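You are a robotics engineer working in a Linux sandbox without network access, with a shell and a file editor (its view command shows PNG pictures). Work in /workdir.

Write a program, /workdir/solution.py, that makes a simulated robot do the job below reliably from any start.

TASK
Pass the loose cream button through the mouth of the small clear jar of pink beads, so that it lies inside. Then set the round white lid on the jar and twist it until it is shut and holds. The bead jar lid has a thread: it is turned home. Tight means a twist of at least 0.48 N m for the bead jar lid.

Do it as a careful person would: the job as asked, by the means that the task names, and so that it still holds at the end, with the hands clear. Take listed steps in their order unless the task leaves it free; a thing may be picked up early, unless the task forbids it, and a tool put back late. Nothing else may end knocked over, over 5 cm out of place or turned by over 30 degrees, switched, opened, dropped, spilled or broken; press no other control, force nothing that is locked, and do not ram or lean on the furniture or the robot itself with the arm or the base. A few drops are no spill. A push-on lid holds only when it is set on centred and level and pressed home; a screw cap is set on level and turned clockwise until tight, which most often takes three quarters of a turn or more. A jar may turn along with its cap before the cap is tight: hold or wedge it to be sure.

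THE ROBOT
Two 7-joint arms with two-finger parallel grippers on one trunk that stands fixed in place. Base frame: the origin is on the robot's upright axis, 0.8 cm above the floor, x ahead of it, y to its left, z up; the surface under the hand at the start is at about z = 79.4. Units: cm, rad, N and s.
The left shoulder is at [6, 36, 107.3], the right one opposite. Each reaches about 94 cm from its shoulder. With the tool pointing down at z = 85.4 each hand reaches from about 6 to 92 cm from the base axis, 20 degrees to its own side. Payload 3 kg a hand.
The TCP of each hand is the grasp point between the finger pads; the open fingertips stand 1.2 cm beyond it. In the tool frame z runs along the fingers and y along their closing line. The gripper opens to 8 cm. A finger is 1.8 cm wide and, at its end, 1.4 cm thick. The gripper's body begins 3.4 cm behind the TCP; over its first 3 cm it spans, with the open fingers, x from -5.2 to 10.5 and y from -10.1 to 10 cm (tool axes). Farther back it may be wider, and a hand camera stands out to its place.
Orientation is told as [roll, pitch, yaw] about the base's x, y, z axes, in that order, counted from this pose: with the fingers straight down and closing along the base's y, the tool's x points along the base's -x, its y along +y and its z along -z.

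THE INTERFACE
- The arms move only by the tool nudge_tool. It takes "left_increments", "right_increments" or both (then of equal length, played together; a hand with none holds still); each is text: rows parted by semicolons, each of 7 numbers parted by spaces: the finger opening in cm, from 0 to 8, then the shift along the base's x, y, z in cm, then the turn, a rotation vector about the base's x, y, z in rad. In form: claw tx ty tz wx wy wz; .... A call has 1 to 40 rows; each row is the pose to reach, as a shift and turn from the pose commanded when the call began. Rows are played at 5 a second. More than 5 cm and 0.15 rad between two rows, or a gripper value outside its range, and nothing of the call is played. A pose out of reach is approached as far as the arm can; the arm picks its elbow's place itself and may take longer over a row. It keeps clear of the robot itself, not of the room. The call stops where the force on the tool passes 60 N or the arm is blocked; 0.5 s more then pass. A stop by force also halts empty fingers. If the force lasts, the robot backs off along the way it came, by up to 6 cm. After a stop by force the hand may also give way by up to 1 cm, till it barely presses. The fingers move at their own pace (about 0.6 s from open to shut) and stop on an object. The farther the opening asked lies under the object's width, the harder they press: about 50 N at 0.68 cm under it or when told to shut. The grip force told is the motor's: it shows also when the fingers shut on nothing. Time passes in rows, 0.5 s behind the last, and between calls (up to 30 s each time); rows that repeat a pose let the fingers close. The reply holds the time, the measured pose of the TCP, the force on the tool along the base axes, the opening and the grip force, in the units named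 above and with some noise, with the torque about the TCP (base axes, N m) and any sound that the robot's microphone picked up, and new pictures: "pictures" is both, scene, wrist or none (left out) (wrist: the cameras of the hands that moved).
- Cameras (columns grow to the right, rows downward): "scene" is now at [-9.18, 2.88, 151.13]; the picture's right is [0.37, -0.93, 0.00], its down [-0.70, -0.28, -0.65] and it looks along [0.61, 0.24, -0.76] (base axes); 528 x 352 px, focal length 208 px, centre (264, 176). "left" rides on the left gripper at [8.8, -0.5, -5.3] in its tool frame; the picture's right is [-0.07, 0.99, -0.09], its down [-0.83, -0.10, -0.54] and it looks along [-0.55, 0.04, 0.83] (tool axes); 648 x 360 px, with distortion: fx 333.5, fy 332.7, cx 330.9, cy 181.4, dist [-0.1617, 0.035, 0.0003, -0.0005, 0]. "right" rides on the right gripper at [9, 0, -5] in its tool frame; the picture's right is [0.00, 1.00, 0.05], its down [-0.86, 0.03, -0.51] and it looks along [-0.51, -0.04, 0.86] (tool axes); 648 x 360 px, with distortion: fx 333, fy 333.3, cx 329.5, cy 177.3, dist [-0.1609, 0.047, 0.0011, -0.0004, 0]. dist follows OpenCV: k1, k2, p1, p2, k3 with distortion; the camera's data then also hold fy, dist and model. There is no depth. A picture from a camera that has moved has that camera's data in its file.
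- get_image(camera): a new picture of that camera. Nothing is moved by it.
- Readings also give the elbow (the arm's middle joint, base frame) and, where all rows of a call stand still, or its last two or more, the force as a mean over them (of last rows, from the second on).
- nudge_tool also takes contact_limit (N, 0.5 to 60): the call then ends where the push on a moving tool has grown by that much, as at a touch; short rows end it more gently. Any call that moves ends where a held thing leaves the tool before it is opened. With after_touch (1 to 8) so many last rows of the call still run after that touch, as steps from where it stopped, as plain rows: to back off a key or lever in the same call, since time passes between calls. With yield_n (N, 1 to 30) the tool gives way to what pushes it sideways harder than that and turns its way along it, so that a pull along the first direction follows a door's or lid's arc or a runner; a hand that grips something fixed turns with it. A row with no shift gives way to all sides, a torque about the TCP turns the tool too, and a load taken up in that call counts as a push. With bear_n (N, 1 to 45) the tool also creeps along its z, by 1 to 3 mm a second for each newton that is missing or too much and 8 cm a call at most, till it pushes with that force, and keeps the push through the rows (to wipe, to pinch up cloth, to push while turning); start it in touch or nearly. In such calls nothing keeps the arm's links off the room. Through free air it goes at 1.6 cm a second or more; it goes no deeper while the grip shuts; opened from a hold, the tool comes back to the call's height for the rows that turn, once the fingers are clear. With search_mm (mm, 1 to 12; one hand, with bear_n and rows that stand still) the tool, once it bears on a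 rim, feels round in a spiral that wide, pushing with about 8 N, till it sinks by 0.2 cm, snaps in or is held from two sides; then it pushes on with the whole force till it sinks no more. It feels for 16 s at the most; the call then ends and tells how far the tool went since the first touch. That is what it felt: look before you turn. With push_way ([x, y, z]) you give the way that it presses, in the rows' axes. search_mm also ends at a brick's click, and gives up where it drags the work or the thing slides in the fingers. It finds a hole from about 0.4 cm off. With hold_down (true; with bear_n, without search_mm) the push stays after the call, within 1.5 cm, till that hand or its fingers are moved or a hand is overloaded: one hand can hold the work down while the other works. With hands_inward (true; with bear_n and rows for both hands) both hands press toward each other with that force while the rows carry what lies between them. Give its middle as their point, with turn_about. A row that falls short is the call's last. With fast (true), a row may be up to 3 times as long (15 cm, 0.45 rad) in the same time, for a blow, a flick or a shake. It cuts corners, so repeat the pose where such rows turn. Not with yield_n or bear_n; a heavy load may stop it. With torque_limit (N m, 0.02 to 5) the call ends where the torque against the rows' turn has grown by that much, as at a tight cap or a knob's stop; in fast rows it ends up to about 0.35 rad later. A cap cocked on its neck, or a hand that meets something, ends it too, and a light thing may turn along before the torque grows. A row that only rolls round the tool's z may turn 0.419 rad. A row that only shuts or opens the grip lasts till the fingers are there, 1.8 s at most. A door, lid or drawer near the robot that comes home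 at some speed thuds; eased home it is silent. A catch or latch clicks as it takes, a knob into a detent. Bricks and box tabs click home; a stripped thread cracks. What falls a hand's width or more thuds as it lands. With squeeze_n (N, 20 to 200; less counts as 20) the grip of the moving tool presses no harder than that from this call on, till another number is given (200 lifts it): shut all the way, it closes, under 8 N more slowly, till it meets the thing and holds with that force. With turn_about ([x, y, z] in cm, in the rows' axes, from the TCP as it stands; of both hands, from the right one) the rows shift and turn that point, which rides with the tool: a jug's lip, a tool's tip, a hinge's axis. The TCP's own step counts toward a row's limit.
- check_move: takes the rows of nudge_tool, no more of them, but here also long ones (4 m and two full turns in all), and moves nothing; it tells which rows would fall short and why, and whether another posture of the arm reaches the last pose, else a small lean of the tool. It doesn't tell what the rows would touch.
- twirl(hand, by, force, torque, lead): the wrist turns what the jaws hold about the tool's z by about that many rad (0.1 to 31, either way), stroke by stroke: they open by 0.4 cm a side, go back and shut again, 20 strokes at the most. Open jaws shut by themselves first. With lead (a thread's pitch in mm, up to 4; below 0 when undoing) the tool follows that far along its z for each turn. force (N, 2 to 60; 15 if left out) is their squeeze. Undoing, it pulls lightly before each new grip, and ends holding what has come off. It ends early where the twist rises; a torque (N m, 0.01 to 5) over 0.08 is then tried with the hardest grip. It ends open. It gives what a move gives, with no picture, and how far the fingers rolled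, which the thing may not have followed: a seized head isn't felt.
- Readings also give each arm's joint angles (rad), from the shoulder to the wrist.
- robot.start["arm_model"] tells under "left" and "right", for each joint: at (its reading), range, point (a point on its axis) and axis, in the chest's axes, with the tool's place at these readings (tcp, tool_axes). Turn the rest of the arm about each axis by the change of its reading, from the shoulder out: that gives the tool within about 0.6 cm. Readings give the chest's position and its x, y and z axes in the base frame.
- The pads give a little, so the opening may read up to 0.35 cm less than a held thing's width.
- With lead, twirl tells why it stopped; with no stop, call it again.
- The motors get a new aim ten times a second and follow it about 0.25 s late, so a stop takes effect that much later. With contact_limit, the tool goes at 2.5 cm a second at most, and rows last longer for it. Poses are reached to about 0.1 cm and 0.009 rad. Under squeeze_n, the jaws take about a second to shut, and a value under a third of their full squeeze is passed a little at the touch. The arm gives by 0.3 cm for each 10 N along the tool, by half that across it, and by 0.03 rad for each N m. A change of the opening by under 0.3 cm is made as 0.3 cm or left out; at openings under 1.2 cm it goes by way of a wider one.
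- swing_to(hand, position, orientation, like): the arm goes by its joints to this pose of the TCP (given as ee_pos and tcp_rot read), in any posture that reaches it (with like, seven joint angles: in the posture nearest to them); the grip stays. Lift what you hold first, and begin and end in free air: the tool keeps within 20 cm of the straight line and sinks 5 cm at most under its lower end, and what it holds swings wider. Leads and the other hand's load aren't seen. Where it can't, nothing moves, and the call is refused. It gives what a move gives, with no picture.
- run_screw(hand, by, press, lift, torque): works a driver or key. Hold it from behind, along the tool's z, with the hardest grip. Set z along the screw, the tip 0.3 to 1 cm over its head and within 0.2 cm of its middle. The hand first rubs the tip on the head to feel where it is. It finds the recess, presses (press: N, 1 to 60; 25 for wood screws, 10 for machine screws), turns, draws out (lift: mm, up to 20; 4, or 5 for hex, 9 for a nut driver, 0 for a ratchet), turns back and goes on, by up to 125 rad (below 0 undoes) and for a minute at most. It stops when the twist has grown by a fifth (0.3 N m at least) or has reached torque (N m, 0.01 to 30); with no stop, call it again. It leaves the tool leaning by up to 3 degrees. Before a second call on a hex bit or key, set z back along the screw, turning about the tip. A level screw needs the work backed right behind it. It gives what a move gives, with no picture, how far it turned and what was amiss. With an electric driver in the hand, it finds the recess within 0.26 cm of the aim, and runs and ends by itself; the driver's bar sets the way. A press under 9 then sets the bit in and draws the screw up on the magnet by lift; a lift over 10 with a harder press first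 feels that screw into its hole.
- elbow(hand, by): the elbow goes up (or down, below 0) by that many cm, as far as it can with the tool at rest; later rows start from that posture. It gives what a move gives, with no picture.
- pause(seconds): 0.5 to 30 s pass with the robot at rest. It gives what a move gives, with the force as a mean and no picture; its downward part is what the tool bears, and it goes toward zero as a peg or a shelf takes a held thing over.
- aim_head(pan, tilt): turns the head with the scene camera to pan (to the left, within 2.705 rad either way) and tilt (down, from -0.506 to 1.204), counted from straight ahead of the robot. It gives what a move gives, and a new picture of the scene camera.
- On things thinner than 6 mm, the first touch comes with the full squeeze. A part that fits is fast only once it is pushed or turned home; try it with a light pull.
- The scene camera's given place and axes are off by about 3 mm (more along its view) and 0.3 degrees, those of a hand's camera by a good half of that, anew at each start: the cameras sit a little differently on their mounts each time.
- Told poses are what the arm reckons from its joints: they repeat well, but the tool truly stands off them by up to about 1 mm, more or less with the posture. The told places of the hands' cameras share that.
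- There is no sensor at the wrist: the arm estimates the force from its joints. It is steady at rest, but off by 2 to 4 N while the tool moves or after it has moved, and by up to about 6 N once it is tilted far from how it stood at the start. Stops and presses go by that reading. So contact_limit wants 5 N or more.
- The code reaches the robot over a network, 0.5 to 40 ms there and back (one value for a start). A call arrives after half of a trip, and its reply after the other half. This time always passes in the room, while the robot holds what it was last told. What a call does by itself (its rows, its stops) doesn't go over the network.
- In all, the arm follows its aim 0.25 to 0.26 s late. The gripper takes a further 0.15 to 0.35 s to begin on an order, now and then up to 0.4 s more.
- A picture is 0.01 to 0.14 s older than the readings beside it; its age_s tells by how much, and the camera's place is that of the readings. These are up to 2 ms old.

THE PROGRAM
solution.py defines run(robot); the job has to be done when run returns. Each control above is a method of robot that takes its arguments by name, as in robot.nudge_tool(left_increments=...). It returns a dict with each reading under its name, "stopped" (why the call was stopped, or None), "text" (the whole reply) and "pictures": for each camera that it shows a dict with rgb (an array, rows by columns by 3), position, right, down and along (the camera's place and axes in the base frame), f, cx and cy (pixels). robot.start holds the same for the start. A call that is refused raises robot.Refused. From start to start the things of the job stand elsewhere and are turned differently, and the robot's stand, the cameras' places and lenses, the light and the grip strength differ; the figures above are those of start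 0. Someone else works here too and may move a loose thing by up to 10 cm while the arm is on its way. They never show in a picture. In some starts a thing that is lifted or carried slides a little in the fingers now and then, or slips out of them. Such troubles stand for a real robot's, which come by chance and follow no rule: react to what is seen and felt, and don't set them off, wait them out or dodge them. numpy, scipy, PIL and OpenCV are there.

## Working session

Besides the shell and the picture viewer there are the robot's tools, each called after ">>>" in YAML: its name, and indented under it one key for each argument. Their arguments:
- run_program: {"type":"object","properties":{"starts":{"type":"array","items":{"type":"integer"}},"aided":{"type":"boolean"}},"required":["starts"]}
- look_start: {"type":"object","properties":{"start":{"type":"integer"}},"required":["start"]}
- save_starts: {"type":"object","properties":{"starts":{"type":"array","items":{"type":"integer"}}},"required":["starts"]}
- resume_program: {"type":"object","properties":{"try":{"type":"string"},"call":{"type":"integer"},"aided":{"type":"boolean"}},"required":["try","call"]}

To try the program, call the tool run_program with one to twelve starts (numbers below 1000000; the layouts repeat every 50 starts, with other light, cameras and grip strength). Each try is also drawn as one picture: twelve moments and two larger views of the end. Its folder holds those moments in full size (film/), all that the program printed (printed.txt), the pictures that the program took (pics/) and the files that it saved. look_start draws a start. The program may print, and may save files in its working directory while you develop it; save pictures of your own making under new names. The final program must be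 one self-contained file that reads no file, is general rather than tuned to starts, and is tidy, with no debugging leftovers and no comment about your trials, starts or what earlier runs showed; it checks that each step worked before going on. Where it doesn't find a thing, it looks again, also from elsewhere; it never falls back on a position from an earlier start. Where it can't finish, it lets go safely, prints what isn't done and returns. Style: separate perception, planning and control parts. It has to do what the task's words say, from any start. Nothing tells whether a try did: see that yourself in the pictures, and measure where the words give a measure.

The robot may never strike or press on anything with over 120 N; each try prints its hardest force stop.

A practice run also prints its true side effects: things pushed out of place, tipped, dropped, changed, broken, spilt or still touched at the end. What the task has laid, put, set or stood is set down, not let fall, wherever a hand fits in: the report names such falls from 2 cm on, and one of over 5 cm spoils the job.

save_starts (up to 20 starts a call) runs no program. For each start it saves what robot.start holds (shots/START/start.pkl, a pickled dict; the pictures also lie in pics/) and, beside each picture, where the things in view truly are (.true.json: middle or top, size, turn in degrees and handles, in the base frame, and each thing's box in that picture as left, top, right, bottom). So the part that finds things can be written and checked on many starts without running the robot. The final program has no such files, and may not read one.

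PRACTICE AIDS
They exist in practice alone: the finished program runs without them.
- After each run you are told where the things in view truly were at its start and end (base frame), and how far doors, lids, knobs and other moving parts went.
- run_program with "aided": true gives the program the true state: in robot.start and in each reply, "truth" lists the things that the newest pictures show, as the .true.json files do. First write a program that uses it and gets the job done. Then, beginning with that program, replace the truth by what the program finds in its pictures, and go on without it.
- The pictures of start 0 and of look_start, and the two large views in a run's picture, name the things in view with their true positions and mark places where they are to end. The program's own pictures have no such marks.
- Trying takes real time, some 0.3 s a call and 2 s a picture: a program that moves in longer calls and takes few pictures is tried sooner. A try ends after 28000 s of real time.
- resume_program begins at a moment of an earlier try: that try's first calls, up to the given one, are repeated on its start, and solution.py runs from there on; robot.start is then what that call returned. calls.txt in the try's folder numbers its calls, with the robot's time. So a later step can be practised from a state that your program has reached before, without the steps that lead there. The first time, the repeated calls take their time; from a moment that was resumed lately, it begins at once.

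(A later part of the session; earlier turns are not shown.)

View /workdir/dev/a.png

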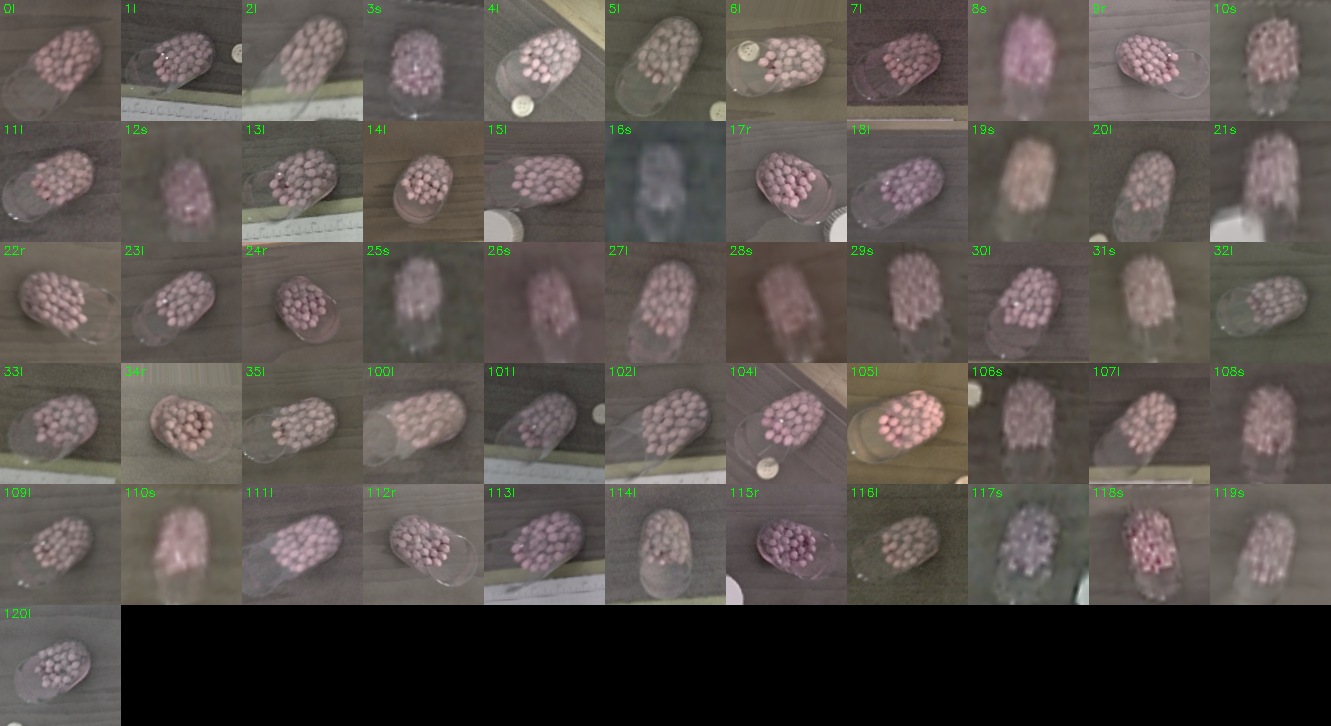

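```bash
cd /workdir && cat build.sh && wc -l src/*.py && cat src/a_head.py src/b_perc.py
```

```text
#!/bin/bash
# ./build.sh dev | final
cd /workdir
if [ "$1" = final ]; then cat src/a_head.py src/b_perc.py src/c_plan.py src/d_ctrl.py | grep -v '# DEV$' > solution.py
else cat src/a_head.py src/b_perc.py src/c_plan.py src/d_ctrl.py src/z_dev.py > solution.py; fi
python -c "import solution" && wc -l solution.py; rm -rf __pycache__
  167 src/a_head.py
  323 src/b_perc.py
  191 src/c_plan.py
  592 src/d_ctrl.py
  125 src/z_dev.py
 1398 total
"""Put the cream button into the bead jar, then screw the white lid on tight.

The hands' cameras find the things. One hand lets the button in at the jar's
mouth, one seats the lid and turns it home; then one hand holds the jar from
the side while the other tightens the lid against a measured twist.

Units are cm, rad, N and N m, in the robot's base frame. The file has four
parts: geometry, perception, planning and control.
"""
from dataclasses import dataclass, field, replace
from itertools import product

import cv2
import numpy as np
from scipy import ndimage, optimize
from scipy.spatial.transform import Rotation

# =============================================================================
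# Geometry
# =============================================================================

UP = np.array([0.0, 0.0, 1.0])
FINGERS_DOWN = np.diag([-1.0, 1.0, -1.0])
FINGERTIP = 1.2                 # beyond the TCP
PAD_HALF_WIDTH = 0.9
WIDE_OPEN = 8.0
WORK_AREA = ((12.0, -75.0), (88.0, 75.0))
CROSSING_HEIGHT = 9.5           # above the table; clears the jar wherever it stands
LID_GRIP_DEPTH = 0.9            # of the fingertips below the lid's top
PAD_GIVE = 0.13                 # a held thing is this much wider than the opening reads
NECK_DEPTH = 0.6                # a centred lid sinks this far over the neck before it is turned
TURN_HOME = 4.4                 # nearly three quarters of a turn; the rest is done with the jar held
TWIST_STROKE = 0.36             # turn of the tightening hand in one grip
TWIST_ENOUGH = 0.6              # the 0.48 N m asked for, and the error of the reading
TWIST_AIM = 0.75
ATTEMPTS = 8                    # at each step
SURVEY_SHIFTS = ((0, 0, 0), (6, 5, -5), (-3, -5, -8))

# Rough radii, used until a thing has been measured.
ROUGH_RADIUS = {"button": 1.1, "lid": 2.65, "jar": 2.65}
# Heights as multiples of the thing's radius; the jar is as wide as its lid.
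HEIGHT_PER_RADIUS = {"button": 0.3, "lid": 0.46, "jar": 2.52}


def heading(angle):
    return np.array([np.cos(angle), np.sin(angle), 0.0])


def spokes(count):
    """Level unit vectors, evenly spread round the circle."""
    return np.array([heading(2 * np.pi * k / count) for k in range(count)])


def at(xy, z):
    return np.array([xy[0], xy[1], z])


def level_distance(a, b):
    return float(np.hypot(a[0] - b[0], a[1] - b[1]))


@dataclass(frozen=True)
class Pose:
    """A tool pose whose closing line is level.

    yaw is not wrapped, so it also tells which way round the wrist has gone.
    lean tips the tool about the closing line; above 0 the camera rises.
    """
    position: np.ndarray
    yaw: float
    lean: float = 0.0

    @classmethod
    def placing(cls, tool_point, target, yaw, lean=0.0):
        """The pose that puts a point of the tool frame at `target`."""
        pose = cls(np.array(target, float), yaw, lean)
        return pose.shifted(-pose.axes @ tool_point)

    @property
    def axes(self):
        return Rotation.from_euler("yz", [self.lean, self.yaw]).as_matrix() @ FINGERS_DOWN

    @property
    def fingertip_height(self):
        return self.position[2] - FINGERTIP * np.cos(self.lean) - PAD_HALF_WIDTH * abs(np.sin(self.lean))

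    def shifted(self, shift):
        return replace(self, position=self.position + shift)

    def at_height(self, z):
        return replace(self, position=at(self.position, z))

    def to_base(self, tool_points):
        return self.position + np.asarray(tool_points) @ self.axes.T

    def steps_to(self, goal, stride, turn):
        """Evenly spaced poses from here to `goal`, without this one."""
        shift, yaw, lean = goal.position - self.position, goal.yaw - self.yaw, goal.lean - self.lean
        count = int(np.ceil(max(np.linalg.norm(shift) / stride, np.hypot(yaw, lean) / turn, 1)))
        return [Pose(self.position + part * shift, self.yaw + part * yaw, self.lean + part * lean)
                for part in np.arange(1, count + 1) / count]


@dataclass
class Thing:
    """An upright cylinder."""
    kind: str
    xy: np.ndarray
    radius: float
    foot: float
    height: float

    @classmethod
    def of_kind(cls, kind, xy, foot, radius=None):
        radius = radius or ROUGH_RADIUS[kind]
        return cls(kind, np.array(xy[:2]), radius, foot, HEIGHT_PER_RADIUS[kind] * radius)

    @property
    def top(self):
        return self.foot + self.height

    @property
    def opening(self):
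        """How far the fingers open to go round the thing."""
        return min(2 * self.radius + 1.8, WIDE_OPEN)

    def resize(self, radius):
        self.radius, self.height = radius, HEIGHT_PER_RADIUS[self.kind] * radius


@dataclass
class Scene:
    """What is known of the table and of the things on it."""
    table: float = None
    button: Thing = None
    lid: Thing = None
    jar: Thing = None
    glasses: list = field(default_factory=list)
    lost: list = field(default_factory=list)    # things, at places where they were not found
    lid_seated: bool = False

    def lose(self, thing):
        """Forget where a thing is, but not its size."""
        self.lost.append(thing)
        setattr(self, thing.kind, None)

    def misses(self, kind):
        return [thing for thing in self.lost if thing.kind == kind]

    def model(self, kind):
        """What to look for when a thing's place is not known."""
        thing = (self.misses(kind) or [Thing.of_kind(kind, (0, 0), self.table)])[-1]
        return thing if kind == "lid" and self.lid_seated else replace(thing, foot=self.table)

    def shift_level(self, by):
        """Correct the height of the table and of all that is on it."""
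        self.table += by
        for thing in self.obstacles():
            thing.foot += by

    def obstacles(self):
        return [thing for thing in (self.button, self.lid, self.jar, *self.glasses) if thing]

    def beside(self, thing):
        """The obstacles other than the thing itself and what it lies on or in."""
        return [other for other in self.obstacles()
                if level_distance(other.xy, thing.xy) > max(other.radius, thing.radius)]


# =============================================================================
# Perception
# =============================================================================

class Grid:
    """A level raster: rows run along the base's x, columns along its y."""

    def __init__(self, low, high, step):
        self.low, self.step = np.array(low, float), step
        xs, ys = (np.arange(a, b + step / 2, step) for a, b in zip(low, high))
        self.xy = np.stack(np.meshgrid(xs, ys, indexing="ij"), -1)
        self.shape = self.xy.shape[:2]

    @classmethod
    def around(cls, xy, half, step):
        return cls(np.array(xy[:2]) - half, np.array(xy[:2]) + half, step)

    def peaks(self, score, least, apart):
        """Local maxima above `least` as (value, cell), the best first."""
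        top = ndimage.maximum_filter(score, 2 * int(apart / self.step) + 1)
        cells = zip(*np.nonzero((score == top) & (score > least)))
        return sorted(((float(score[c]), c) for c in cells), reverse=True)


class View:
    """One picture of a hand's camera, with the camera's pose and lens."""

    def __init__(self, picture, tcp, tool_axes, gap):
        self.image = np.log(picture["rgb"].astype(np.float32) + 8.0)
        self.eye = np.array(picture["position"], float)
        self.axes = np.array([picture[k] for k in ("right", "down", "along")], float)
        self.focal = np.array([picture["f"], picture.get("fy", picture["f"])])
        self.centre = np.array([picture["cx"], picture["cy"]]) - 0.5
        self.dist = picture.get("dist", np.zeros(5))
        self.free = np.ones(self.image.shape[:2], np.uint8)  # 0 where a finger is
        outline = ((-0.15, 1.4), (1.6, 1.4), (-0.15, -2.0), (3.0, -2.0), (3.0, -3.5))
        for side in (-1, 1):
            corners = [(x, side * (gap / 2 + y), z) for x in (-1.1, 1.1) for y, z in outline]
            pixels, _ = self.project(tcp + np.array(corners) @ tool_axes.T)
            cv2.fillConvexPoly(self.free, cv2.convexHull(pixels.astype(np.int32)), 0)

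    def project(self, points):
        """Pixels of points, and whether the lens model holds for them."""
        local = (points - self.eye) @ self.axes.T
        depth = np.maximum(local[..., 2], 0.1)
        x, y = local[..., 0] / depth, local[..., 1] / depth
        in_front = (local[..., 2] > 0.1) & (x * x + y * y < 2.2)
        r2 = np.minimum(x * x + y * y, 2.2)
        k1, k2, p1, p2, k3 = self.dist
        radial = 1 + r2 * (k1 + r2 * (k2 + r2 * k3))
        u = x * radial + 2 * p1 * x * y + p2 * (r2 + 2 * x * x)
        v = y * radial + 2 * p2 * x * y + p1 * (r2 + 2 * y * y)
        return np.stack([u, v], -1) * self.focal + self.centre, in_front

    def sample(self, points):
        """Log colours at a 2-D array of points, and which of them are seen."""
        pixels, in_front = self.project(points)
        pixels = np.clip(pixels, -9999, 9999).astype(np.float32)
        colours = cv2.remap(self.image, pixels, None, cv2.INTER_LINEAR,
                            borderMode=cv2.BORDER_REPLICATE)
        return colours, in_front & (cv2.remap(self.free, pixels, None, cv2.INTER_NEAREST) > 0)

    def from_above(self, grid, z):
        """The picture laid out on the level plane at height z."""
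        return self.sample(np.dstack([grid.xy, np.full(grid.shape, z)]))


def blur(image, sigma):
    return cv2.GaussianBlur(image, (0, 0), sigma)


def brightness(colours):
    return colours.mean(-1)


def pinkness(colours):
    return colours @ np.float32([1.0, -1.3, 0.3])


def yellowness(colours):
    return colours @ np.float32([0.5, 0.5, -1.0])


def creaminess(colours):
    return brightness(colours) + yellowness(colours) - pinkness(colours)


# What sets each thing off from its surroundings, and by how much at least.
LOOKS = {"button": (creaminess, 0.2), "lid": (brightness, 0.25), "jar": (pinkness, 0.04)}


def table_height(views):
    """The height of the level plane on which the pictures agree best."""
    def agreement(z, step):
        grid = Grid(*WORK_AREA, step)
        total, squares, count = (np.zeros(grid.shape) for _ in range(3))
        for view in views:
            colours, seen = view.from_above(grid, z)
            grey = brightness(colours)
            detail = np.tanh((blur(grey, 0.8) - blur(grey, 2.5)) / 0.03) * seen
            total += detail
            squares += detail ** 2
            count += seen
        return (total ** 2 - squares).sum() / max((squares * (count - 1)).sum(), 1e-6)

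    rough = max(np.arange(60.0, 96.0, 1.5), key=lambda z: agreement(z, 1.0))
    heights = rough + np.arange(-1.8, 1.9, 0.3)
    scores = np.array([agreement(z, 0.4) for z in heights])
    weights = np.maximum(scores - np.sort(scores)[-5], 1e-9)
    return float(heights @ weights / weights.sum())


def mosaic(views, grid, z):
    """The mean of the pictures on a level plane, and where any of them sees."""
    total, count = np.zeros(grid.shape + (3,), np.float32), np.zeros(grid.shape, np.float32)
    for view in views:
        colours, seen = view.from_above(grid, z)
        shared = seen & (count > 0)
        if shared.sum() > 200:  # Even out exposure and colour cast.
            colours = colours + np.median(total[shared] / count[shared, None] - colours[shared], 0)
        total += colours * seen[..., None]
        count += seen
    return total / np.maximum(count, 1)[..., None], count > 0


def blob_score(values, seen, grid, radius):
    """By how much a round patch exceeds its surroundings on nearly all sides."""
    inner, outer = 0.6 * radius, 1.25 * radius + 0.35
    values = np.where(seen, values, np.nan)

    def shifted(offset):
        return ndimage.shift(values, -offset[:2] / grid.step, order=0, cval=np.nan)

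    steps = [np.minimum(values, shifted(inner * way)) - shifted(outer * way) for way in spokes(16)]
    return np.sort(np.nan_to_num(steps), 0)[1:6].mean(0)


def find_blobs(views, grid, model):
    """Patches that look like `model`, the best first, as (score, xy, tint).

    The tint is the patch's colour against the whitest part of the pictures.
    """
    channel, least = LOOKS[model.kind]
    z = model.foot + 0.3 * model.height if model.kind == "jar" else model.top
    colours, seen = mosaic(views, grid, z)
    if not seen.any():
        return []
    values = blur(channel(colours), 0.1 * model.radius / grid.step + 0.5)
    if model.kind == "jar":  # The button may lie on the beads.
        cover = cv2.getStructuringElement(cv2.MORPH_ELLIPSE, (2 * int(1.6 / grid.step) + 1,) * 2)
        values = cv2.morphologyEx(values, cv2.MORPH_CLOSE, cover)
    score = blob_score(values, seen, grid, model.radius)
    shades = colours[seen]
    white = np.median(shades[brightness(shades) >= np.percentile(brightness(shades), 97)], 0)
    tint = blur(colours, 0.3 * model.radius / grid.step) - white
    blobs = []
    for value, cell in grid.peaks(score, least, 3.0):
        near = np.linalg.norm(grid.xy - grid.xy[cell], axis=2) < model.radius
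        blobs.append((value, grid.xy[near & (score > 0.7 * value)].mean(0), tint[cell]))
    return blobs


def find_anywhere(views, model, away_from, misses):
    """Where in the work area the thing most likely is, or None.

    Places where it has been sought in vain count less.
    """
    def likeness(score, xy, tint):
        if any(level_distance(xy, other.xy) < other.radius + 0.5 for other in away_from):
            return 0.0
        if model.kind == "jar":  # Pink, neither red nor purple.
            return score * (0.08 < pinkness(tint) < 0.46 and -0.07 < yellowness(tint) < 0.2)
        if model.kind == "button" and (yellowness(tint) < 0.05 or pinkness(tint) > 0.08):
            return 0.0
        nearest = sorted(views, key=lambda view: level_distance(view.eye, xy))[:4]
        discs = sum(fit_disc(view, replace(model, xy=xy)) is not None for view in nearest)
        return score * min(discs, 2)

    blobs = find_blobs(views, Grid(*WORK_AREA, 0.2), model)[:8]
    rated = [(likeness(score, xy, tint) * 0.4 ** sum(level_distance(xy, miss.xy) < 2.0 for miss in misses), xy)
             for score, xy, tint in blobs]
    score, xy = max(rated, key=lambda pair: pair[0], default=(0.0, None))
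    return xy if score > 0 else None


def find_near(view, thing, within):
    """Where the thing shows within so many cm of its known place, or None."""
    grid = Grid.around(thing.xy, within + 2 * thing.radius + 1, 0.1)
    for _, xy, _ in find_blobs([view], grid, thing):
        if level_distance(xy, thing.xy) > within:
            continue
        if thing.kind == "jar":
            return xy
        disc = fit_disc(view, replace(thing, xy=xy))
        if disc:
            return disc[0]
    return None


def fit_disc(view, thing):
    """Centre and radius of a light disc's top face; None if no disc is there."""
    xy, radius = thing.xy, thing.radius
    channel = LOOKS[thing.kind][0]
    pixel = np.linalg.norm(at(xy, thing.top) - view.eye) / view.focal[0]
    for spread in (0.4, 0.2):
        ways = spokes(72)
        # Only the edge that faces away from the camera stands against the background.
        ways = ways[ways[:, :2] @ (view.eye[:2] - xy) < 1.3 * radius]
        radii = radius * np.linspace(1 - spread, 1 + spread, 81)
        colours, seen = view.sample(at(xy, thing.top) + ways[:, None] * radii[:, None])
        sigma = max(3.0, 0.7 * pixel / (radii[1] - radii[0]))
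        fall = -ndimage.gaussian_filter1d(np.exp(channel(colours)), sigma, axis=1, order=1, mode="nearest")
        edge = (xy + ways[:, :2] * radii[fall.argmax(1), None])[seen.all(1)]
        if len(edge) < 24:
            return None
        fit = optimize.least_squares(lambda c: np.linalg.norm(edge - c[:2], axis=1) - c[2],
                                     [*xy, radius], loss="cauchy", f_scale=0.04)
        xy, radius = fit.x[:2], float(fit.x[2])
        if abs(radius / thing.radius - 1) > 0.22:
            return None
    return (xy, radius) if np.mean(np.abs(fit.fun) < 0.03 + 0.015 * radius) > 0.75 else None


def fit_mouth(view, jar):
    """Centre of the concentric rings that the jar's rim shows from above, or None."""
    rings = spokes(90)[:, None] * np.arange(0.68 * jar.radius, 1.04 * jar.radius, 0.02)[:, None]

    def roundness(xy):
        colours, seen = view.sample(rings + at(xy, jar.top))
        fine, broad = (ndimage.gaussian_filter1d(brightness(colours), sigma, axis=1, order=1, mode="nearest")
                       for sigma in (1.3, 6.0))
        profile = (np.tanh((fine - broad) / 0.015) * seen).mean(0)
        return float(np.sqrt((profile ** 2).mean()))

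    xy = jar.xy
    for half, step in ((0.8, 0.04), (0.05, 0.01)):
        xy = max(Grid.around(xy, half, step).xy.reshape(-1, 2), key=roundness)
    print("   mouth", round(roundness(xy), 2), np.round(xy - jar.xy, 2))  # DEV
    return xy if roundness(xy) > 0.17 else None


def fit_outline(view, thing):
    """Exact centre and radius of a thing that is seen from right above, or None."""
    if thing.kind != "jar":
        return fit_disc(view, thing)
    xy = fit_mouth(view, thing)
    return None if xy is None else (xy, thing.radius)


def shows_in_place(view, thing, tolerance):
    """Whether a thing is still at its known place."""
    xy = find_near(view, thing, tolerance + 1.0)
    print("   in place", thing.kind, None if xy is None else xy - thing.xy)  # DEV
    return xy is not None and level_distance(xy, thing.xy) < tolerance


def has_shifted(before, after, lid, shift):
    """Whether the lid has gone by `shift`, either way, between two pictures from one place."""
    rings = spokes(90)[:, None] * lid.radius * np.linspace(0.7, 1.0, 10)[:, None]
    points = np.vstack([rings + at(lid.xy, z) for z in (lid.foot, lid.top)])
    old, seen_before = before.sample(points)

    def mismatch(offset):
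        new, seen = after.sample(points + offset)
        change = brightness(new - old)[seen & seen_before]
        return np.abs(change - np.median(change)).mean() if change.size else np.inf

    print("   shift", np.round([mismatch(k * shift) for k in (-1, 0, 1)], 3).tolist())  # DEV
    return min(mismatch(shift), mismatch(-shift)) < mismatch(0.0)


def shows_button_inside(view, jar, button):
    """Whether a cream patch of the button's size lies on the beads."""
    grid = Grid.around(jar.xy, jar.radius, 0.05)
    colours, seen = view.from_above(grid, jar.foot + 0.5 * jar.height)
    inside = seen & (np.linalg.norm(grid.xy - jar.xy, axis=2) < 0.9 * jar.radius)
    if not inside.any():
        return False
    colours = blur(colours, 2.0)
    cream = (yellowness(colours) - 2 * pinkness(colours))
    lit = inside & (brightness(colours) > np.percentile(brightness(colours)[inside], 35))
    patch = lit & (cream > np.percentile(cream[lit], 30) + 0.25)
    labels, _ = ndimage.label(ndimage.binary_opening(patch, iterations=2))
    area = max(np.bincount(labels.ravel())[1:], default=0) * grid.step ** 2
    print("   button area", round(area / (np.pi * button.radius ** 2), 2))  # DEV
    return area > 0.25 * np.pi * button.radius ** 2


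def find_glasses(views, table):
    """Upright glasses, found by the thin dark circle of their rims."""
    grid = Grid(*WORK_AREA, 0.2)
    kernel = Grid.around((0, 0), 5.6, grid.step).xy
    reach = np.linalg.norm(kernel, axis=2) + 1e-6
    nx, ny = kernel[..., 0] / reach, kernel[..., 1] / reach
    best, size = np.zeros(grid.shape), np.zeros(grid.shape + (2,))
    for height in np.arange(8.0, 12.1, 0.4):
        lines = dark_lines(views, grid, table + height)
        for radius in np.arange(3.3, 5.0, 0.15):
            ring = np.exp(-0.5 * ((reach - radius) / 0.1) ** 2)
            ring /= ring.sum()
            score = sum(cv2.filter2D(part, -1, ring * weight, borderType=cv2.BORDER_CONSTANT)
                        for part, weight in zip(lines, (nx * nx, 2 * nx * ny, ny * ny)))
            size[score > best] = radius, height
            best = np.maximum(best, score)
    return [Thing("glass", grid.xy[cell], size[cell][0] + 0.4, table, size[cell][1] + 0.6)
            for _, cell in grid.peaks(best, 0.45, 6.0)]


def dark_lines(views, grid, z):
    """Second derivatives of brightness on a level plane, summed over the views."""
    lines, count = np.zeros((3,) + grid.shape, np.float32), np.zeros(grid.shape, np.float32)
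    for view in views:
        colours, seen = view.from_above(grid, z)
        seen &= np.linalg.norm(grid.xy - view.eye[:2], axis=2) < 1.2 * (view.eye[2] - z)
        if seen.any():
            grey = blur(brightness(colours), 1.0)
            xx, xy, yy = (cv2.Sobel(grey, -1, k, 2 - k) for k in range(3))
            strength = np.sqrt(xx ** 2 + 2 * xy ** 2 + yy ** 2)
            lines += np.array([xx, xy, yy]) * seen / (strength + 2 * np.median(strength[seen]) + 1e-6)
            count += seen
    return lines / np.sqrt(np.maximum(count, 2))
```

```bash
cd /workdir && cat src/c_plan.py
```

```text
# =============================================================================
# Planning
# =============================================================================

class Build:
    """The shape and the range of one arm's hand."""

    def __init__(self, hand, start, tcp, tool_axes):
        model, camera = start["arm_model"][hand], start["pictures"][hand]
        self.side = 1 if hand == "left" else -1
        self.shoulder = np.add(start["chest position"], model["point"][0])
        self.easy_posture = [*model["at"][:6], 0.0]
        self.wrist_range = sorted(self.side * np.array(model["range"][6]))
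        self.lens = (camera["position"] - tcp) @ tool_axes
        sight = camera["along"] @ tool_axes
        self.camera_tilt = float(np.arctan2(-sight[0], sight[2]))
        housing = self.lens - 1.45 * sight
        sway = Rotation.from_euler("y", -self.camera_tilt)
        self.body = np.vstack([
            self._box((-2.1, -10.2, -10.5), (2.1, 10.2, -3.4)),         # gripper
            self._box((-5.2, -1.5, -8.0), (-2.1, 1.5, -4.5)),           # plug
            self._box((-4.6, -9.5, -14.0), (4.6, 9.5, -10.5)),          # flange
            self._box((-6.0, -12.0, -28.0), (6.0, 12.0, -14.0), 2.0),   # wrist
            housing + sway.apply(self._box((-1.6,) * 3, (1.6,) * 3)),   # camera
            np.linspace((3.0, 0.0, -8.3), housing + (0, 0, 1), 8)])     # its bracket

    @staticmethod
    def _box(low, high, step=1.1):
        sides = [np.linspace(a, b, int(np.ceil((b - a) / step)) + 1) for a, b in zip(low, high)]
        return np.array(list(product(*sides)))

    def shape(self, opening):
        """Points that fill the hand, in the tool frame."""
        finger = np.vstack([self._box((-PAD_HALF_WIDTH, 0, -1.5), (PAD_HALF_WIDTH, 1.5, FINGERTIP)),
                            self._box((-1.1, 0, -3.4), (1.1, 2.6, -1.5))]) + (0, opening / 2, 0)
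        return np.vstack([self.body, finger, finger * (1, -1, 1)])

    @staticmethod
    def plug_drop(lean):
        """How far the gripper's plug hangs below the TCP when the hand lies nearly flat."""
        return 5.2 * np.sin(lean) - 4.5 * np.cos(lean)

    def bearing(self, xy):
        """The yaw at which the wrist is at ease over a place."""
        return float(np.arctan2(xy[1] - self.shoulder[1], xy[0] - self.shoulder[0]))

    def yaws(self, xy):
        """The yaws that the wrist allows over a place, fingers down."""
        return self.bearing(xy) + np.arange(self.wrist_range[0] + 0.5, self.wrist_range[1] - 0.5, 0.15)

    def strain(self, places):
        """How ill it suits the arm to work over these places: too far out, or too close in."""
        reach = np.linalg.norm(np.atleast_2d(places) - self.shoulder[:2], axis=1)
        return 0.02 * reach.max() + 0.5 * max(reach.max() - 72.0, 0.0) + 0.5 * max(33.0 - reach.min(), 0.0)

    def looking_from(self, eye, yaw, tilt):
        """The pose whose camera is at `eye` and looks `tilt` ahead of straight down."""
        return Pose.placing(self.lens, eye, yaw, self.camera_tilt - tilt)


def clearance(points, things):
    """The least distance between the points and the things."""
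    least = np.inf
    for thing in things:
        aside = np.linalg.norm(points[:, :2] - thing.xy, axis=1) - thing.radius
        above = points[:, 2] - thing.top
        outside = np.hypot(np.maximum(aside, 0), np.maximum(above, 0))
        least = min(least, (outside + np.minimum(np.maximum(aside, above), 0)).min())
    return float(least)


def rise_to_clear(shape, poses, scene):
    """By how much the poses must rise for the hand to pass over everything."""
    points = np.vstack([pose.to_base(shape) for pose in poses])
    floor = np.full(len(points), scene.table + CROSSING_HEIGHT)
    for thing in scene.obstacles():
        over = np.linalg.norm(points[:, :2] - thing.xy, axis=1) < thing.radius + 3.0
        floor[over] = np.maximum(floor[over], thing.top + 2.0)
    return max(0.0, float((floor - points[:, 2]).max()))


def route(shape, start, goal, scene):
    """Corners of a way to `goal`: straight up, across over everything, straight down."""
    ends = [pose.shifted(UP * rise_to_clear(shape, [pose], scene)) for pose in (start, goal)]
    rise = rise_to_clear(shape, ends[0].steps_to(ends[1], 2.0, 0.15), scene)
    return [pose.shifted(UP * rise) for pose in ends] + [goal]


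def rest_pose(build):
    return Pose(np.array([36.0, 48.0 * build.side, 118.0]), 0.0)


def drawn_back(build, pose, scene):
    """A pose high over the table and not far out, from which the arm can swing freely."""
    too_far = max(level_distance(pose.position, build.shoulder) - 60.0, 0.0)
    nearer = pose.shifted(-too_far * heading(build.bearing(pose.position)))
    return nearer.at_height(max(pose.position[2], scene.table + 24.0))


def survey_poses(builds, shift):
    """Poses of both hands from which their cameras cover the work area."""
    stations = ((30, 0.35, 42, -42), (30, 0.35, 15, -15), (48, 0.2, 2, -48), (48, 0.2, 30, -24))
    return [[build.looking_from(np.array([x, left if build.side > 0 else right, 122.0]) + shift, 0.0, tilt)
             for build in builds] for x, tilt, left, right in stations]


def top_grasps(build, thing, scene):
    """Poses for taking a flat thing from above, the best first, as (merit, pose)."""
    shape, obstacles = build.shape(thing.opening), scene.beside(thing)
    tips = thing.top - min(thing.height, LID_GRIP_DEPTH)
    leans = (0.0, 0.18, 0.35, 0.5, 0.65) if thing.kind == "button" else (0.0,)
    grasps = []
    for yaw, lean in product(build.yaws(thing.xy), leans):
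        # Leaning fingers reach down with the corners of their pads only.
        contact = np.array([-0.5 - 0.4 * lean if lean else 0.0, 0.0, FINGERTIP])
        pose = Pose.placing(contact, at(thing.xy, tips), yaw, lean)
        pose = pose.shifted((tips - pose.fingertip_height) * UP)
        room = clearance(pose.to_base(shape), obstacles)
        if room > 0.4:
            grasps.append((min(room, 2.0) - 3.0 * lean - 0.2 * abs(yaw - build.bearing(thing.xy)), pose))
    return sorted(grasps, key=lambda grasp: -grasp[0])


def merit_as_carrier(build, thing, scene):
    """How well an arm can take a thing and bring it to the jar."""
    grasps = top_grasps(build, thing, scene)
    return (grasps[0][0] if grasps else -3.0) - build.strain(np.linspace(thing.xy, scene.jar.xy, 12))


def yaws_over_jar(build, scene):
    """The yaws, in rising order, at which a hand on top of the jar is clear of the glasses."""
    shape, jar = build.shape(WIDE_OPEN), scene.jar
    return [yaw for yaw in build.yaws(jar.xy)
            if clearance(Pose(at(jar.xy, jar.top), yaw).to_base(shape), scene.glasses) > 1.0]


def free_yaw(build, near, scene):
    return min(yaws_over_jar(build, scene) or [near], key=lambda yaw: abs(yaw - near))


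def turning_arc(build, scene):
    """First and last yaw of the longest clockwise turn that a hand can make on top of the jar."""
    bearing = build.bearing(scene.jar.xy)
    yaws = np.array([yaw for yaw in yaws_over_jar(build, scene) if abs(yaw - bearing) < 1.6])
    arc = max(np.split(yaws, np.nonzero(np.diff(yaws) > 0.2)[0] + 1), key=len)
    return (arc[-1], arc[0]) if len(arc) else (bearing, bearing)


@dataclass
class SideGrasp:
    """A grasp on the jar or on its lid by a hand that comes in from the side."""
    yaw: float
    lean: float
    short: float    # how far the TCP stays short of the jar's axis
    z: float

    def poses(self, axis, turned=0.0):
        """Where the approach begins and where it ends."""
        outward = np.sign(self.lean) * heading(self.yaw + turned)
        grasp = Pose(at(axis, self.z) + self.short * outward, self.yaw + turned, self.lean)
        return [grasp.shifted(4.5 * outward + 2.0 * UP), grasp]


def tightening_grasps(holder, twister, scene):
    """Grasps on the jar and on its lid from opposite sides, as (merit, hold, twist)."""
    axis, lid = scene.jar.xy, scene.lid
    twist_z = lid.top - lid.height / 2 + 0.85   # the pads' lowest corners are on the lid
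    # The holding hand lies as flat as it can between the table and the other hand's fingers.
    for hold_lean in (1.22, 1.17, 1.12):
        hold_z = scene.table + 0.65 + holder.plug_drop(hold_lean)
        most_skew = np.clip((twist_z - hold_z - 2.5) / 1.6, 0.0, 0.5) - TWIST_STROKE / 2
        if most_skew > 0.05:
            break
    options = []
    for swing, skew in product(np.arange(-0.9, 0.91, 0.15), (-most_skew, 0.0, most_skew)):
        yaw = holder.side * (np.pi / 2 + swing)
        hold = SideGrasp(yaw, hold_lean, 0.45, hold_z)
        twist = SideGrasp(yaw + holder.side * skew, -0.87, 0.33, twist_z)
        twist_poses = twist.poses(axis, TWIST_STROKE / 2) + twist.poses(axis, -TWIST_STROKE / 2)
        points = np.vstack([pose.to_base(holder.shape(WIDE_OPEN)) for pose in hold.poses(axis)]
                           + [pose.to_base(twister.shape(WIDE_OPEN)) for pose in twist_poses])
        room = clearance(points, scene.glasses)
        # A wrist is at ease when its hand lies across the arm, not along it.
        across = (holder.side * (hold.yaw - holder.bearing(axis)),
                  holder.side * (twist.yaw - twister.bearing(axis)))
        strain = 0.5 * (across[0] - 2.0) ** 2 + 2.0 * min(across[1] - 1.2, 0.0) ** 2
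        if room > 0.8:
            options.append((min(room, 4.0) / 2 - strain - abs(skew) - 0.3 * abs(swing), hold, twist))
    return options
```

```bash
cd /workdir && sed -n 1,330p src/d_ctrl.py
```

```text
# =============================================================================
# Control
# =============================================================================

class Setback(Exception):
    """A step has not worked."""


class Link:
    """The robot, with its newest readings."""

    def __init__(self, robot):
        self.robot, self.readings = robot, dict(robot.start)

    def call(self, control, **arguments):
        try:
            reply = getattr(self.robot, control)(**arguments)
        except self.robot.Refused as refusal:
            raise Setback(f"{control} was refused: {refusal}") from refusal
        self.readings.update(reply)
        dev_reply(control, arguments, reply)  # DEV
        return reply


class Arm:
    """One arm with its gripper and its camera."""

    def __init__(self, link, hand):
        self.link, self.hand = link, hand
        self.yaw = 0.0                      # as last commanded, not wrapped
        self.opening = WIDE_OPEN            # as last commanded
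        self.camera_error = np.zeros(2)     # along and across the hand's heading, once measured
        self.dead_ends = 0                  # places that it could not reach in the present step
        self.build = Build(hand, link.readings, self.pose.position, self.axes)

    def read(self, name):
        return np.array(self.link.readings[f"{self.hand}_{name}"], float)

    @property
    def axes(self):
        return Rotation.from_euler("xyz", self.read("tcp_rot")).as_matrix() @ FINGERS_DOWN

    @property
    def pose(self):
        _, lean, yaw = self.read("tcp_rot")
        return Pose(self.read("ee_pos"), np.unwrap([self.yaw, yaw])[1], lean)

    @property
    def gap(self):
        return float(self.read("finger_gap"))

    @property
    def holding(self):
        return self.opening == 0 and self.gap > 0.15

    def twist_about(self, axis):
        """The torque on the hand about an upright axis."""
        lever = self.pose.position - at(axis, 0.0)
        return float(self.read("ft_torque")[2] + np.cross(lever / 100, self.read("contact_force"))[2])

    def look(self):
        self.link.call("pause", seconds=0.5)
        picture = self.link.call("get_image", camera=self.hand)["pictures"][self.hand]
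        return View(picture, self.pose.position, self.axes, self.gap)

    def _rows(self, poses):
        rows = [[self.opening, *(pose.position - self.pose.position),
                 *Rotation.from_matrix(pose.axes @ self.axes.T).as_rotvec()] for pose in poses]
        return {f"{self.hand}_increments": "; ".join(" ".join(f"{v:.4f}" for v in row) for row in rows)}

    def _steps(self, corners, stride, turn):
        legs = zip([self.pose, *corners], corners)
        return [step for start, end in legs for step in start.steps_to(end, stride, turn)]

    def can_follow(self, corners):
        reply = self.link.call("check_move", **self._rows(self._steps(corners, 15.0, 0.6)))
        return "every row is in reach" in reply["text"]

    def play(self, poses, **options):
        """Run through closely spaced poses; tell why that stopped, if it did."""
        for first in range(0, len(poses), 20):
            reply = self.link.call("nudge_tool", **self._rows(poses[first:first + 20]), **options)
            self.yaw = self.pose.yaw
            if reply["stopped"]:
                return reply["stopped"]
            if "out of reach" in reply["text"]:
                raise self.dead_end("falls short of its goal")
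        return None

    def move(self, *corners, **options):
        """Go straight from corner to corner; nothing may be in the way."""
        pace = (2.0, 0.1) if self.holding else (4.0, 0.13)
        stopped = self.play(self._steps(corners, *pace), **options)
        if stopped:
            raise Setback(stopped)

    def dead_end(self, why):
        self.dead_ends += 1
        return Setback(f"the {self.hand} hand {why}")

    def swing_to(self, goal):
        """Go by the joints, into an easy posture."""
        stopped = self.link.call("swing_to", hand=self.hand, position=goal.position.tolist(),
                                 orientation=[0.0, goal.lean, goal.yaw], like=self.build.easy_posture)["stopped"]
        self.yaw = goal.yaw
        if stopped:
            raise Setback(stopped)

    def move_gently(self, goal):
        self.move(goal, contact_limit=10)

    def settle_on(self, goal):
        """Take out what is left of the error after a move."""
        for _ in range(3):
            if level_distance(self.pose.position, goal.position) > 0.03:
                self.move(goal)

    def lower(self, onto, force=6.0):
        """Sink slowly toward a pose below; tell whether something was touched."""
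        stopped = self.play(self._steps([onto], 0.15, 0.1), contact_limit=force)
        if stopped and "as much as was asked" not in stopped:
            raise Setback(stopped)
        return bool(stopped)

    def feel_round(self):
        """Press lightly and go round in a spiral till the hand sinks."""
        self.stand(bear_n=8, search_mm=5)

    def rise(self, by):
        self.move(self.pose.shifted(by * UP))

    def end_press(self):
        """Take back the arm's aim, which a press leaves up to a centimetre below the hand."""
        self.play([self.pose.shifted(UP)])

    def turn_about(self, axis, angle):
        """Turn on by a small angle about an upright axis, and stand till the forces are steady."""
        row = f"{self.opening:.2f} 0 0 0 0 0 {angle:.4f}"
        pivot = [*map(float, axis - self.pose.position[:2]), 0.0]
        reply = self.link.call("nudge_tool", **{f"{self.hand}_increments": "; ".join([row] * 4)}, turn_about=pivot)
        if reply["stopped"]:
            raise Setback(reply["stopped"])

    def stand(self, **options):
        row = f"{self.opening:.2f} 0 0 0 0 0 0"
        self.link.call("nudge_tool", **{f"{self.hand}_increments": "; ".join([row] * 3)}, **options)

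    def set_fingers(self, opening, **options):
        self.opening = min(opening, WIDE_OPEN)
        self.stand(**options)

    def ease_open(self):
        """Take off the squeeze first, then open by small steps."""
        gap = self.gap
        for more in (0.05, 0.4, 0.8):
            self.set_fingers(gap + more)

    def grip(self, thing, force):
        self.set_fingers(0.0, squeeze_n=force)
        self.check_grip(thing)

    def check_grip(self, thing):
        if abs(self.gap + PAD_GIVE - 2 * thing.radius) > 0.3 + 0.1 * thing.radius:
            raise Setback(f"the {thing.kind} is not between the fingers (they are {self.gap:.2f} cm apart)")


class Job:
    """The steps of the task."""

    def __init__(self, robot):
        self.link = Link(robot)
        self.arms = [Arm(self.link, hand) for hand in ("left", "right")]
        self.scene = Scene()
        self.surveys = 0
        self.button_taken = False
        self.seat_height = None     # of the lid, before it is turned
        self.turned = 0.0
        self.way_back = {}  # for each arm that is at a thing: how to put it down or let go of it

    def run(self):
        steps = [("putting the button into the jar", self.put_button_in),
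                 ("setting the lid on the jar", self.seat_lid),
                 ("turning the lid home", self.turn_lid_home),
                 ("tightening the lid", self.tighten_lid)]
        while steps and self.attempt(*steps[0]):
            steps.pop(0)
        self.attempt("taking the hands away", self.rest_arms)
        print("Not done: " + ", ".join(name for name, _ in steps) if steps else "The job is done.")

    def attempt(self, name, step):
        for arm in self.arms:
            arm.dead_ends = 0
        for _ in range(ATTEMPTS):
            try:
                self.let_go()
                step()
                print("   ok:", name, self.link.readings["clock"])  # DEV
                return True
            except Setback as setback:
                print(f"Setback in {name}: {setback}")
        return False

    # ---- Getting about ------------------------------------------------------

    def route(self, arm, goal, start=None):
        return route(arm.build.shape(WIDE_OPEN), start or arm.pose, goal, self.scene)

    def travel(self, arm, goal):
        """Cross over the things, then come down among them with care."""
        *crossing, _ = self.route(arm, goal)
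        arm.move(*crossing)
        if crossing[-1].position[2] > goal.position[2]:
            arm.move_gently(goal)

    def rest_arms(self, but=None):
        for arm in self.arms:
            rest = rest_pose(arm.build)
            if arm is but or np.linalg.norm(arm.pose.position - rest.position) < 1.0:
                continue
            if self.scene.table is None:
                arm.rise(max(rest.position[2] - 6.0 - arm.pose.position[2], 0.0))
            else:
                self.travel(arm, drawn_back(arm.build, arm.pose, self.scene))
            try:
                arm.swing_to(rest)
            except Setback:
                arm.move(rest)

    def let_go(self):
        """Put down what is carried and draw the hands back from the things."""
        for arm in reversed(list(self.way_back)):
            self.way_back[arm]()
            del self.way_back[arm]

    # ---- Finding things -----------------------------------------------------

    def survey(self, *needed):
        """Look over the whole table, unless the places of these things are known."""
        scene = self.scene
        if all(getattr(scene, kind) for kind in needed):
            return
        self.rest_arms()
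        shift = SURVEY_SHIFTS[self.surveys % len(SURVEY_SHIFTS)]
        self.surveys += 1
        views = []
        for poses in survey_poses([arm.build for arm in self.arms], shift):
            # The hand that goes outward moves first.
            for arm, pose in sorted(zip(self.arms, poses), key=lambda pair: -abs(pair[1].position[1])):
                arm.opening = WIDE_OPEN
                arm.move(pose)
                views.append(arm.look())
        if scene.table is None:
            scene.table = table_height(views)
        scene.glasses = find_glasses(views, scene.table)
        for kind in needed:
            if getattr(scene, kind) is None:
                model = scene.model(kind)
                xy = find_anywhere(views, model, scene.obstacles() if kind == "button" else (), scene.misses(kind))
                if xy is None:
                    raise Setback(f"the {kind} is nowhere to be seen")
                setattr(scene, kind, replace(model, xy=xy))
        print("   survey", round(scene.table, 2), [(t.kind, t.xy) for t in scene.obstacles()])  # DEV

    def way_to_look(self, arm, thing, yaw, higher=0.0):
        """Corners of a way that ends with the camera right over a thing."""
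        pose = arm.build.looking_from(at(thing.xy, self.scene.table + 19.0 + higher), yaw, 0.15)
        *crossing, _ = self.route(arm, pose)
        return [*crossing, pose.shifted(UP * rise_to_clear(arm.build.shape(WIDE_OPEN), [pose], self.scene))]

    def sight(self, arm, thing, yaw):
        """Bring the camera right over a thing, which may have been moved; tell where it shows."""
        higher = 0.0
        for _ in range(5):
            arm.move(*self.way_to_look(arm, thing, yaw, higher))
            view = arm.look()
            xy = find_near(view, thing, 2.0)
            if xy is None:
                xy = find_near(view, thing, 13.0)
            if xy is None:
                if higher:
                    break
                higher = 14.0
            elif higher or level_distance(xy, thing.xy) > 0.8:
                thing.xy, higher = xy, 0.0
            else:
                outline = fit_outline(view, replace(thing, xy=xy))
                if outline:
                    thing.radius = outline[1]
                    return outline[0]
                break
        self.scene.lose(thing)
        raise Setback(f"the {thing.kind} is no longer where it was")

    def locate(self, arm, thing):
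        """Measure a thing's place; the first time from opposite sides, for the camera's own error."""
        bearing = arm.build.bearing(thing.xy)
        sides = sorted((bearing - np.pi / 2, bearing + np.pi / 2), key=lambda yaw: abs(yaw - arm.pose.yaw))
        yaws = [yaw for yaw in sides if arm.can_follow(self.way_to_look(arm, thing, yaw))]
        if not yaws:
            raise arm.dead_end(f"cannot look down on the {thing.kind}")
        frame = np.array([heading(yaws[0])[:2], heading(yaws[0] + np.pi / 2)[:2]])
        seen = self.sight(arm, thing, yaws[0])
        if len(yaws) == 2 and not arm.camera_error.any():
            error = frame @ (seen - self.sight(arm, thing, yaws[1])) / 2
            if np.linalg.norm(error) > 0.7:
                raise Setback(f"the {thing.kind} has moved between two looks")
            arm.camera_error = error
        thing.xy = seen - arm.camera_error @ frame
        dev_check("locate", thing, arm.camera_error)  # DEV

    # ---- Taking things ------------------------------------------------------

    def carrier_for(self, thing):
        """The arm that is to bring a thing to the jar; the other one makes room."""
        arm = max(self.arms, key=lambda arm: (-arm.dead_ends, merit_as_carrier(arm.build, thing, self.scene)))
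        self.rest_arms(but=arm)
        return arm

    def reach_for(self, arm, thing):
        """Bring the open fingers just over a thing; give the pose for gripping it."""
        jar = self.scene.jar
        arm.set_fingers(thing.opening)
        self.locate(arm, thing)
        for _, grasp in top_grasps(arm.build, thing, self.scene)[:20]:
            on_jar = Pose(at(jar.xy, jar.top), free_yaw(arm.build, grasp.yaw, self.scene))
            if arm.can_follow(self.route(arm, grasp) + self.route(arm, on_jar, start=grasp)):
                break
        else:
```

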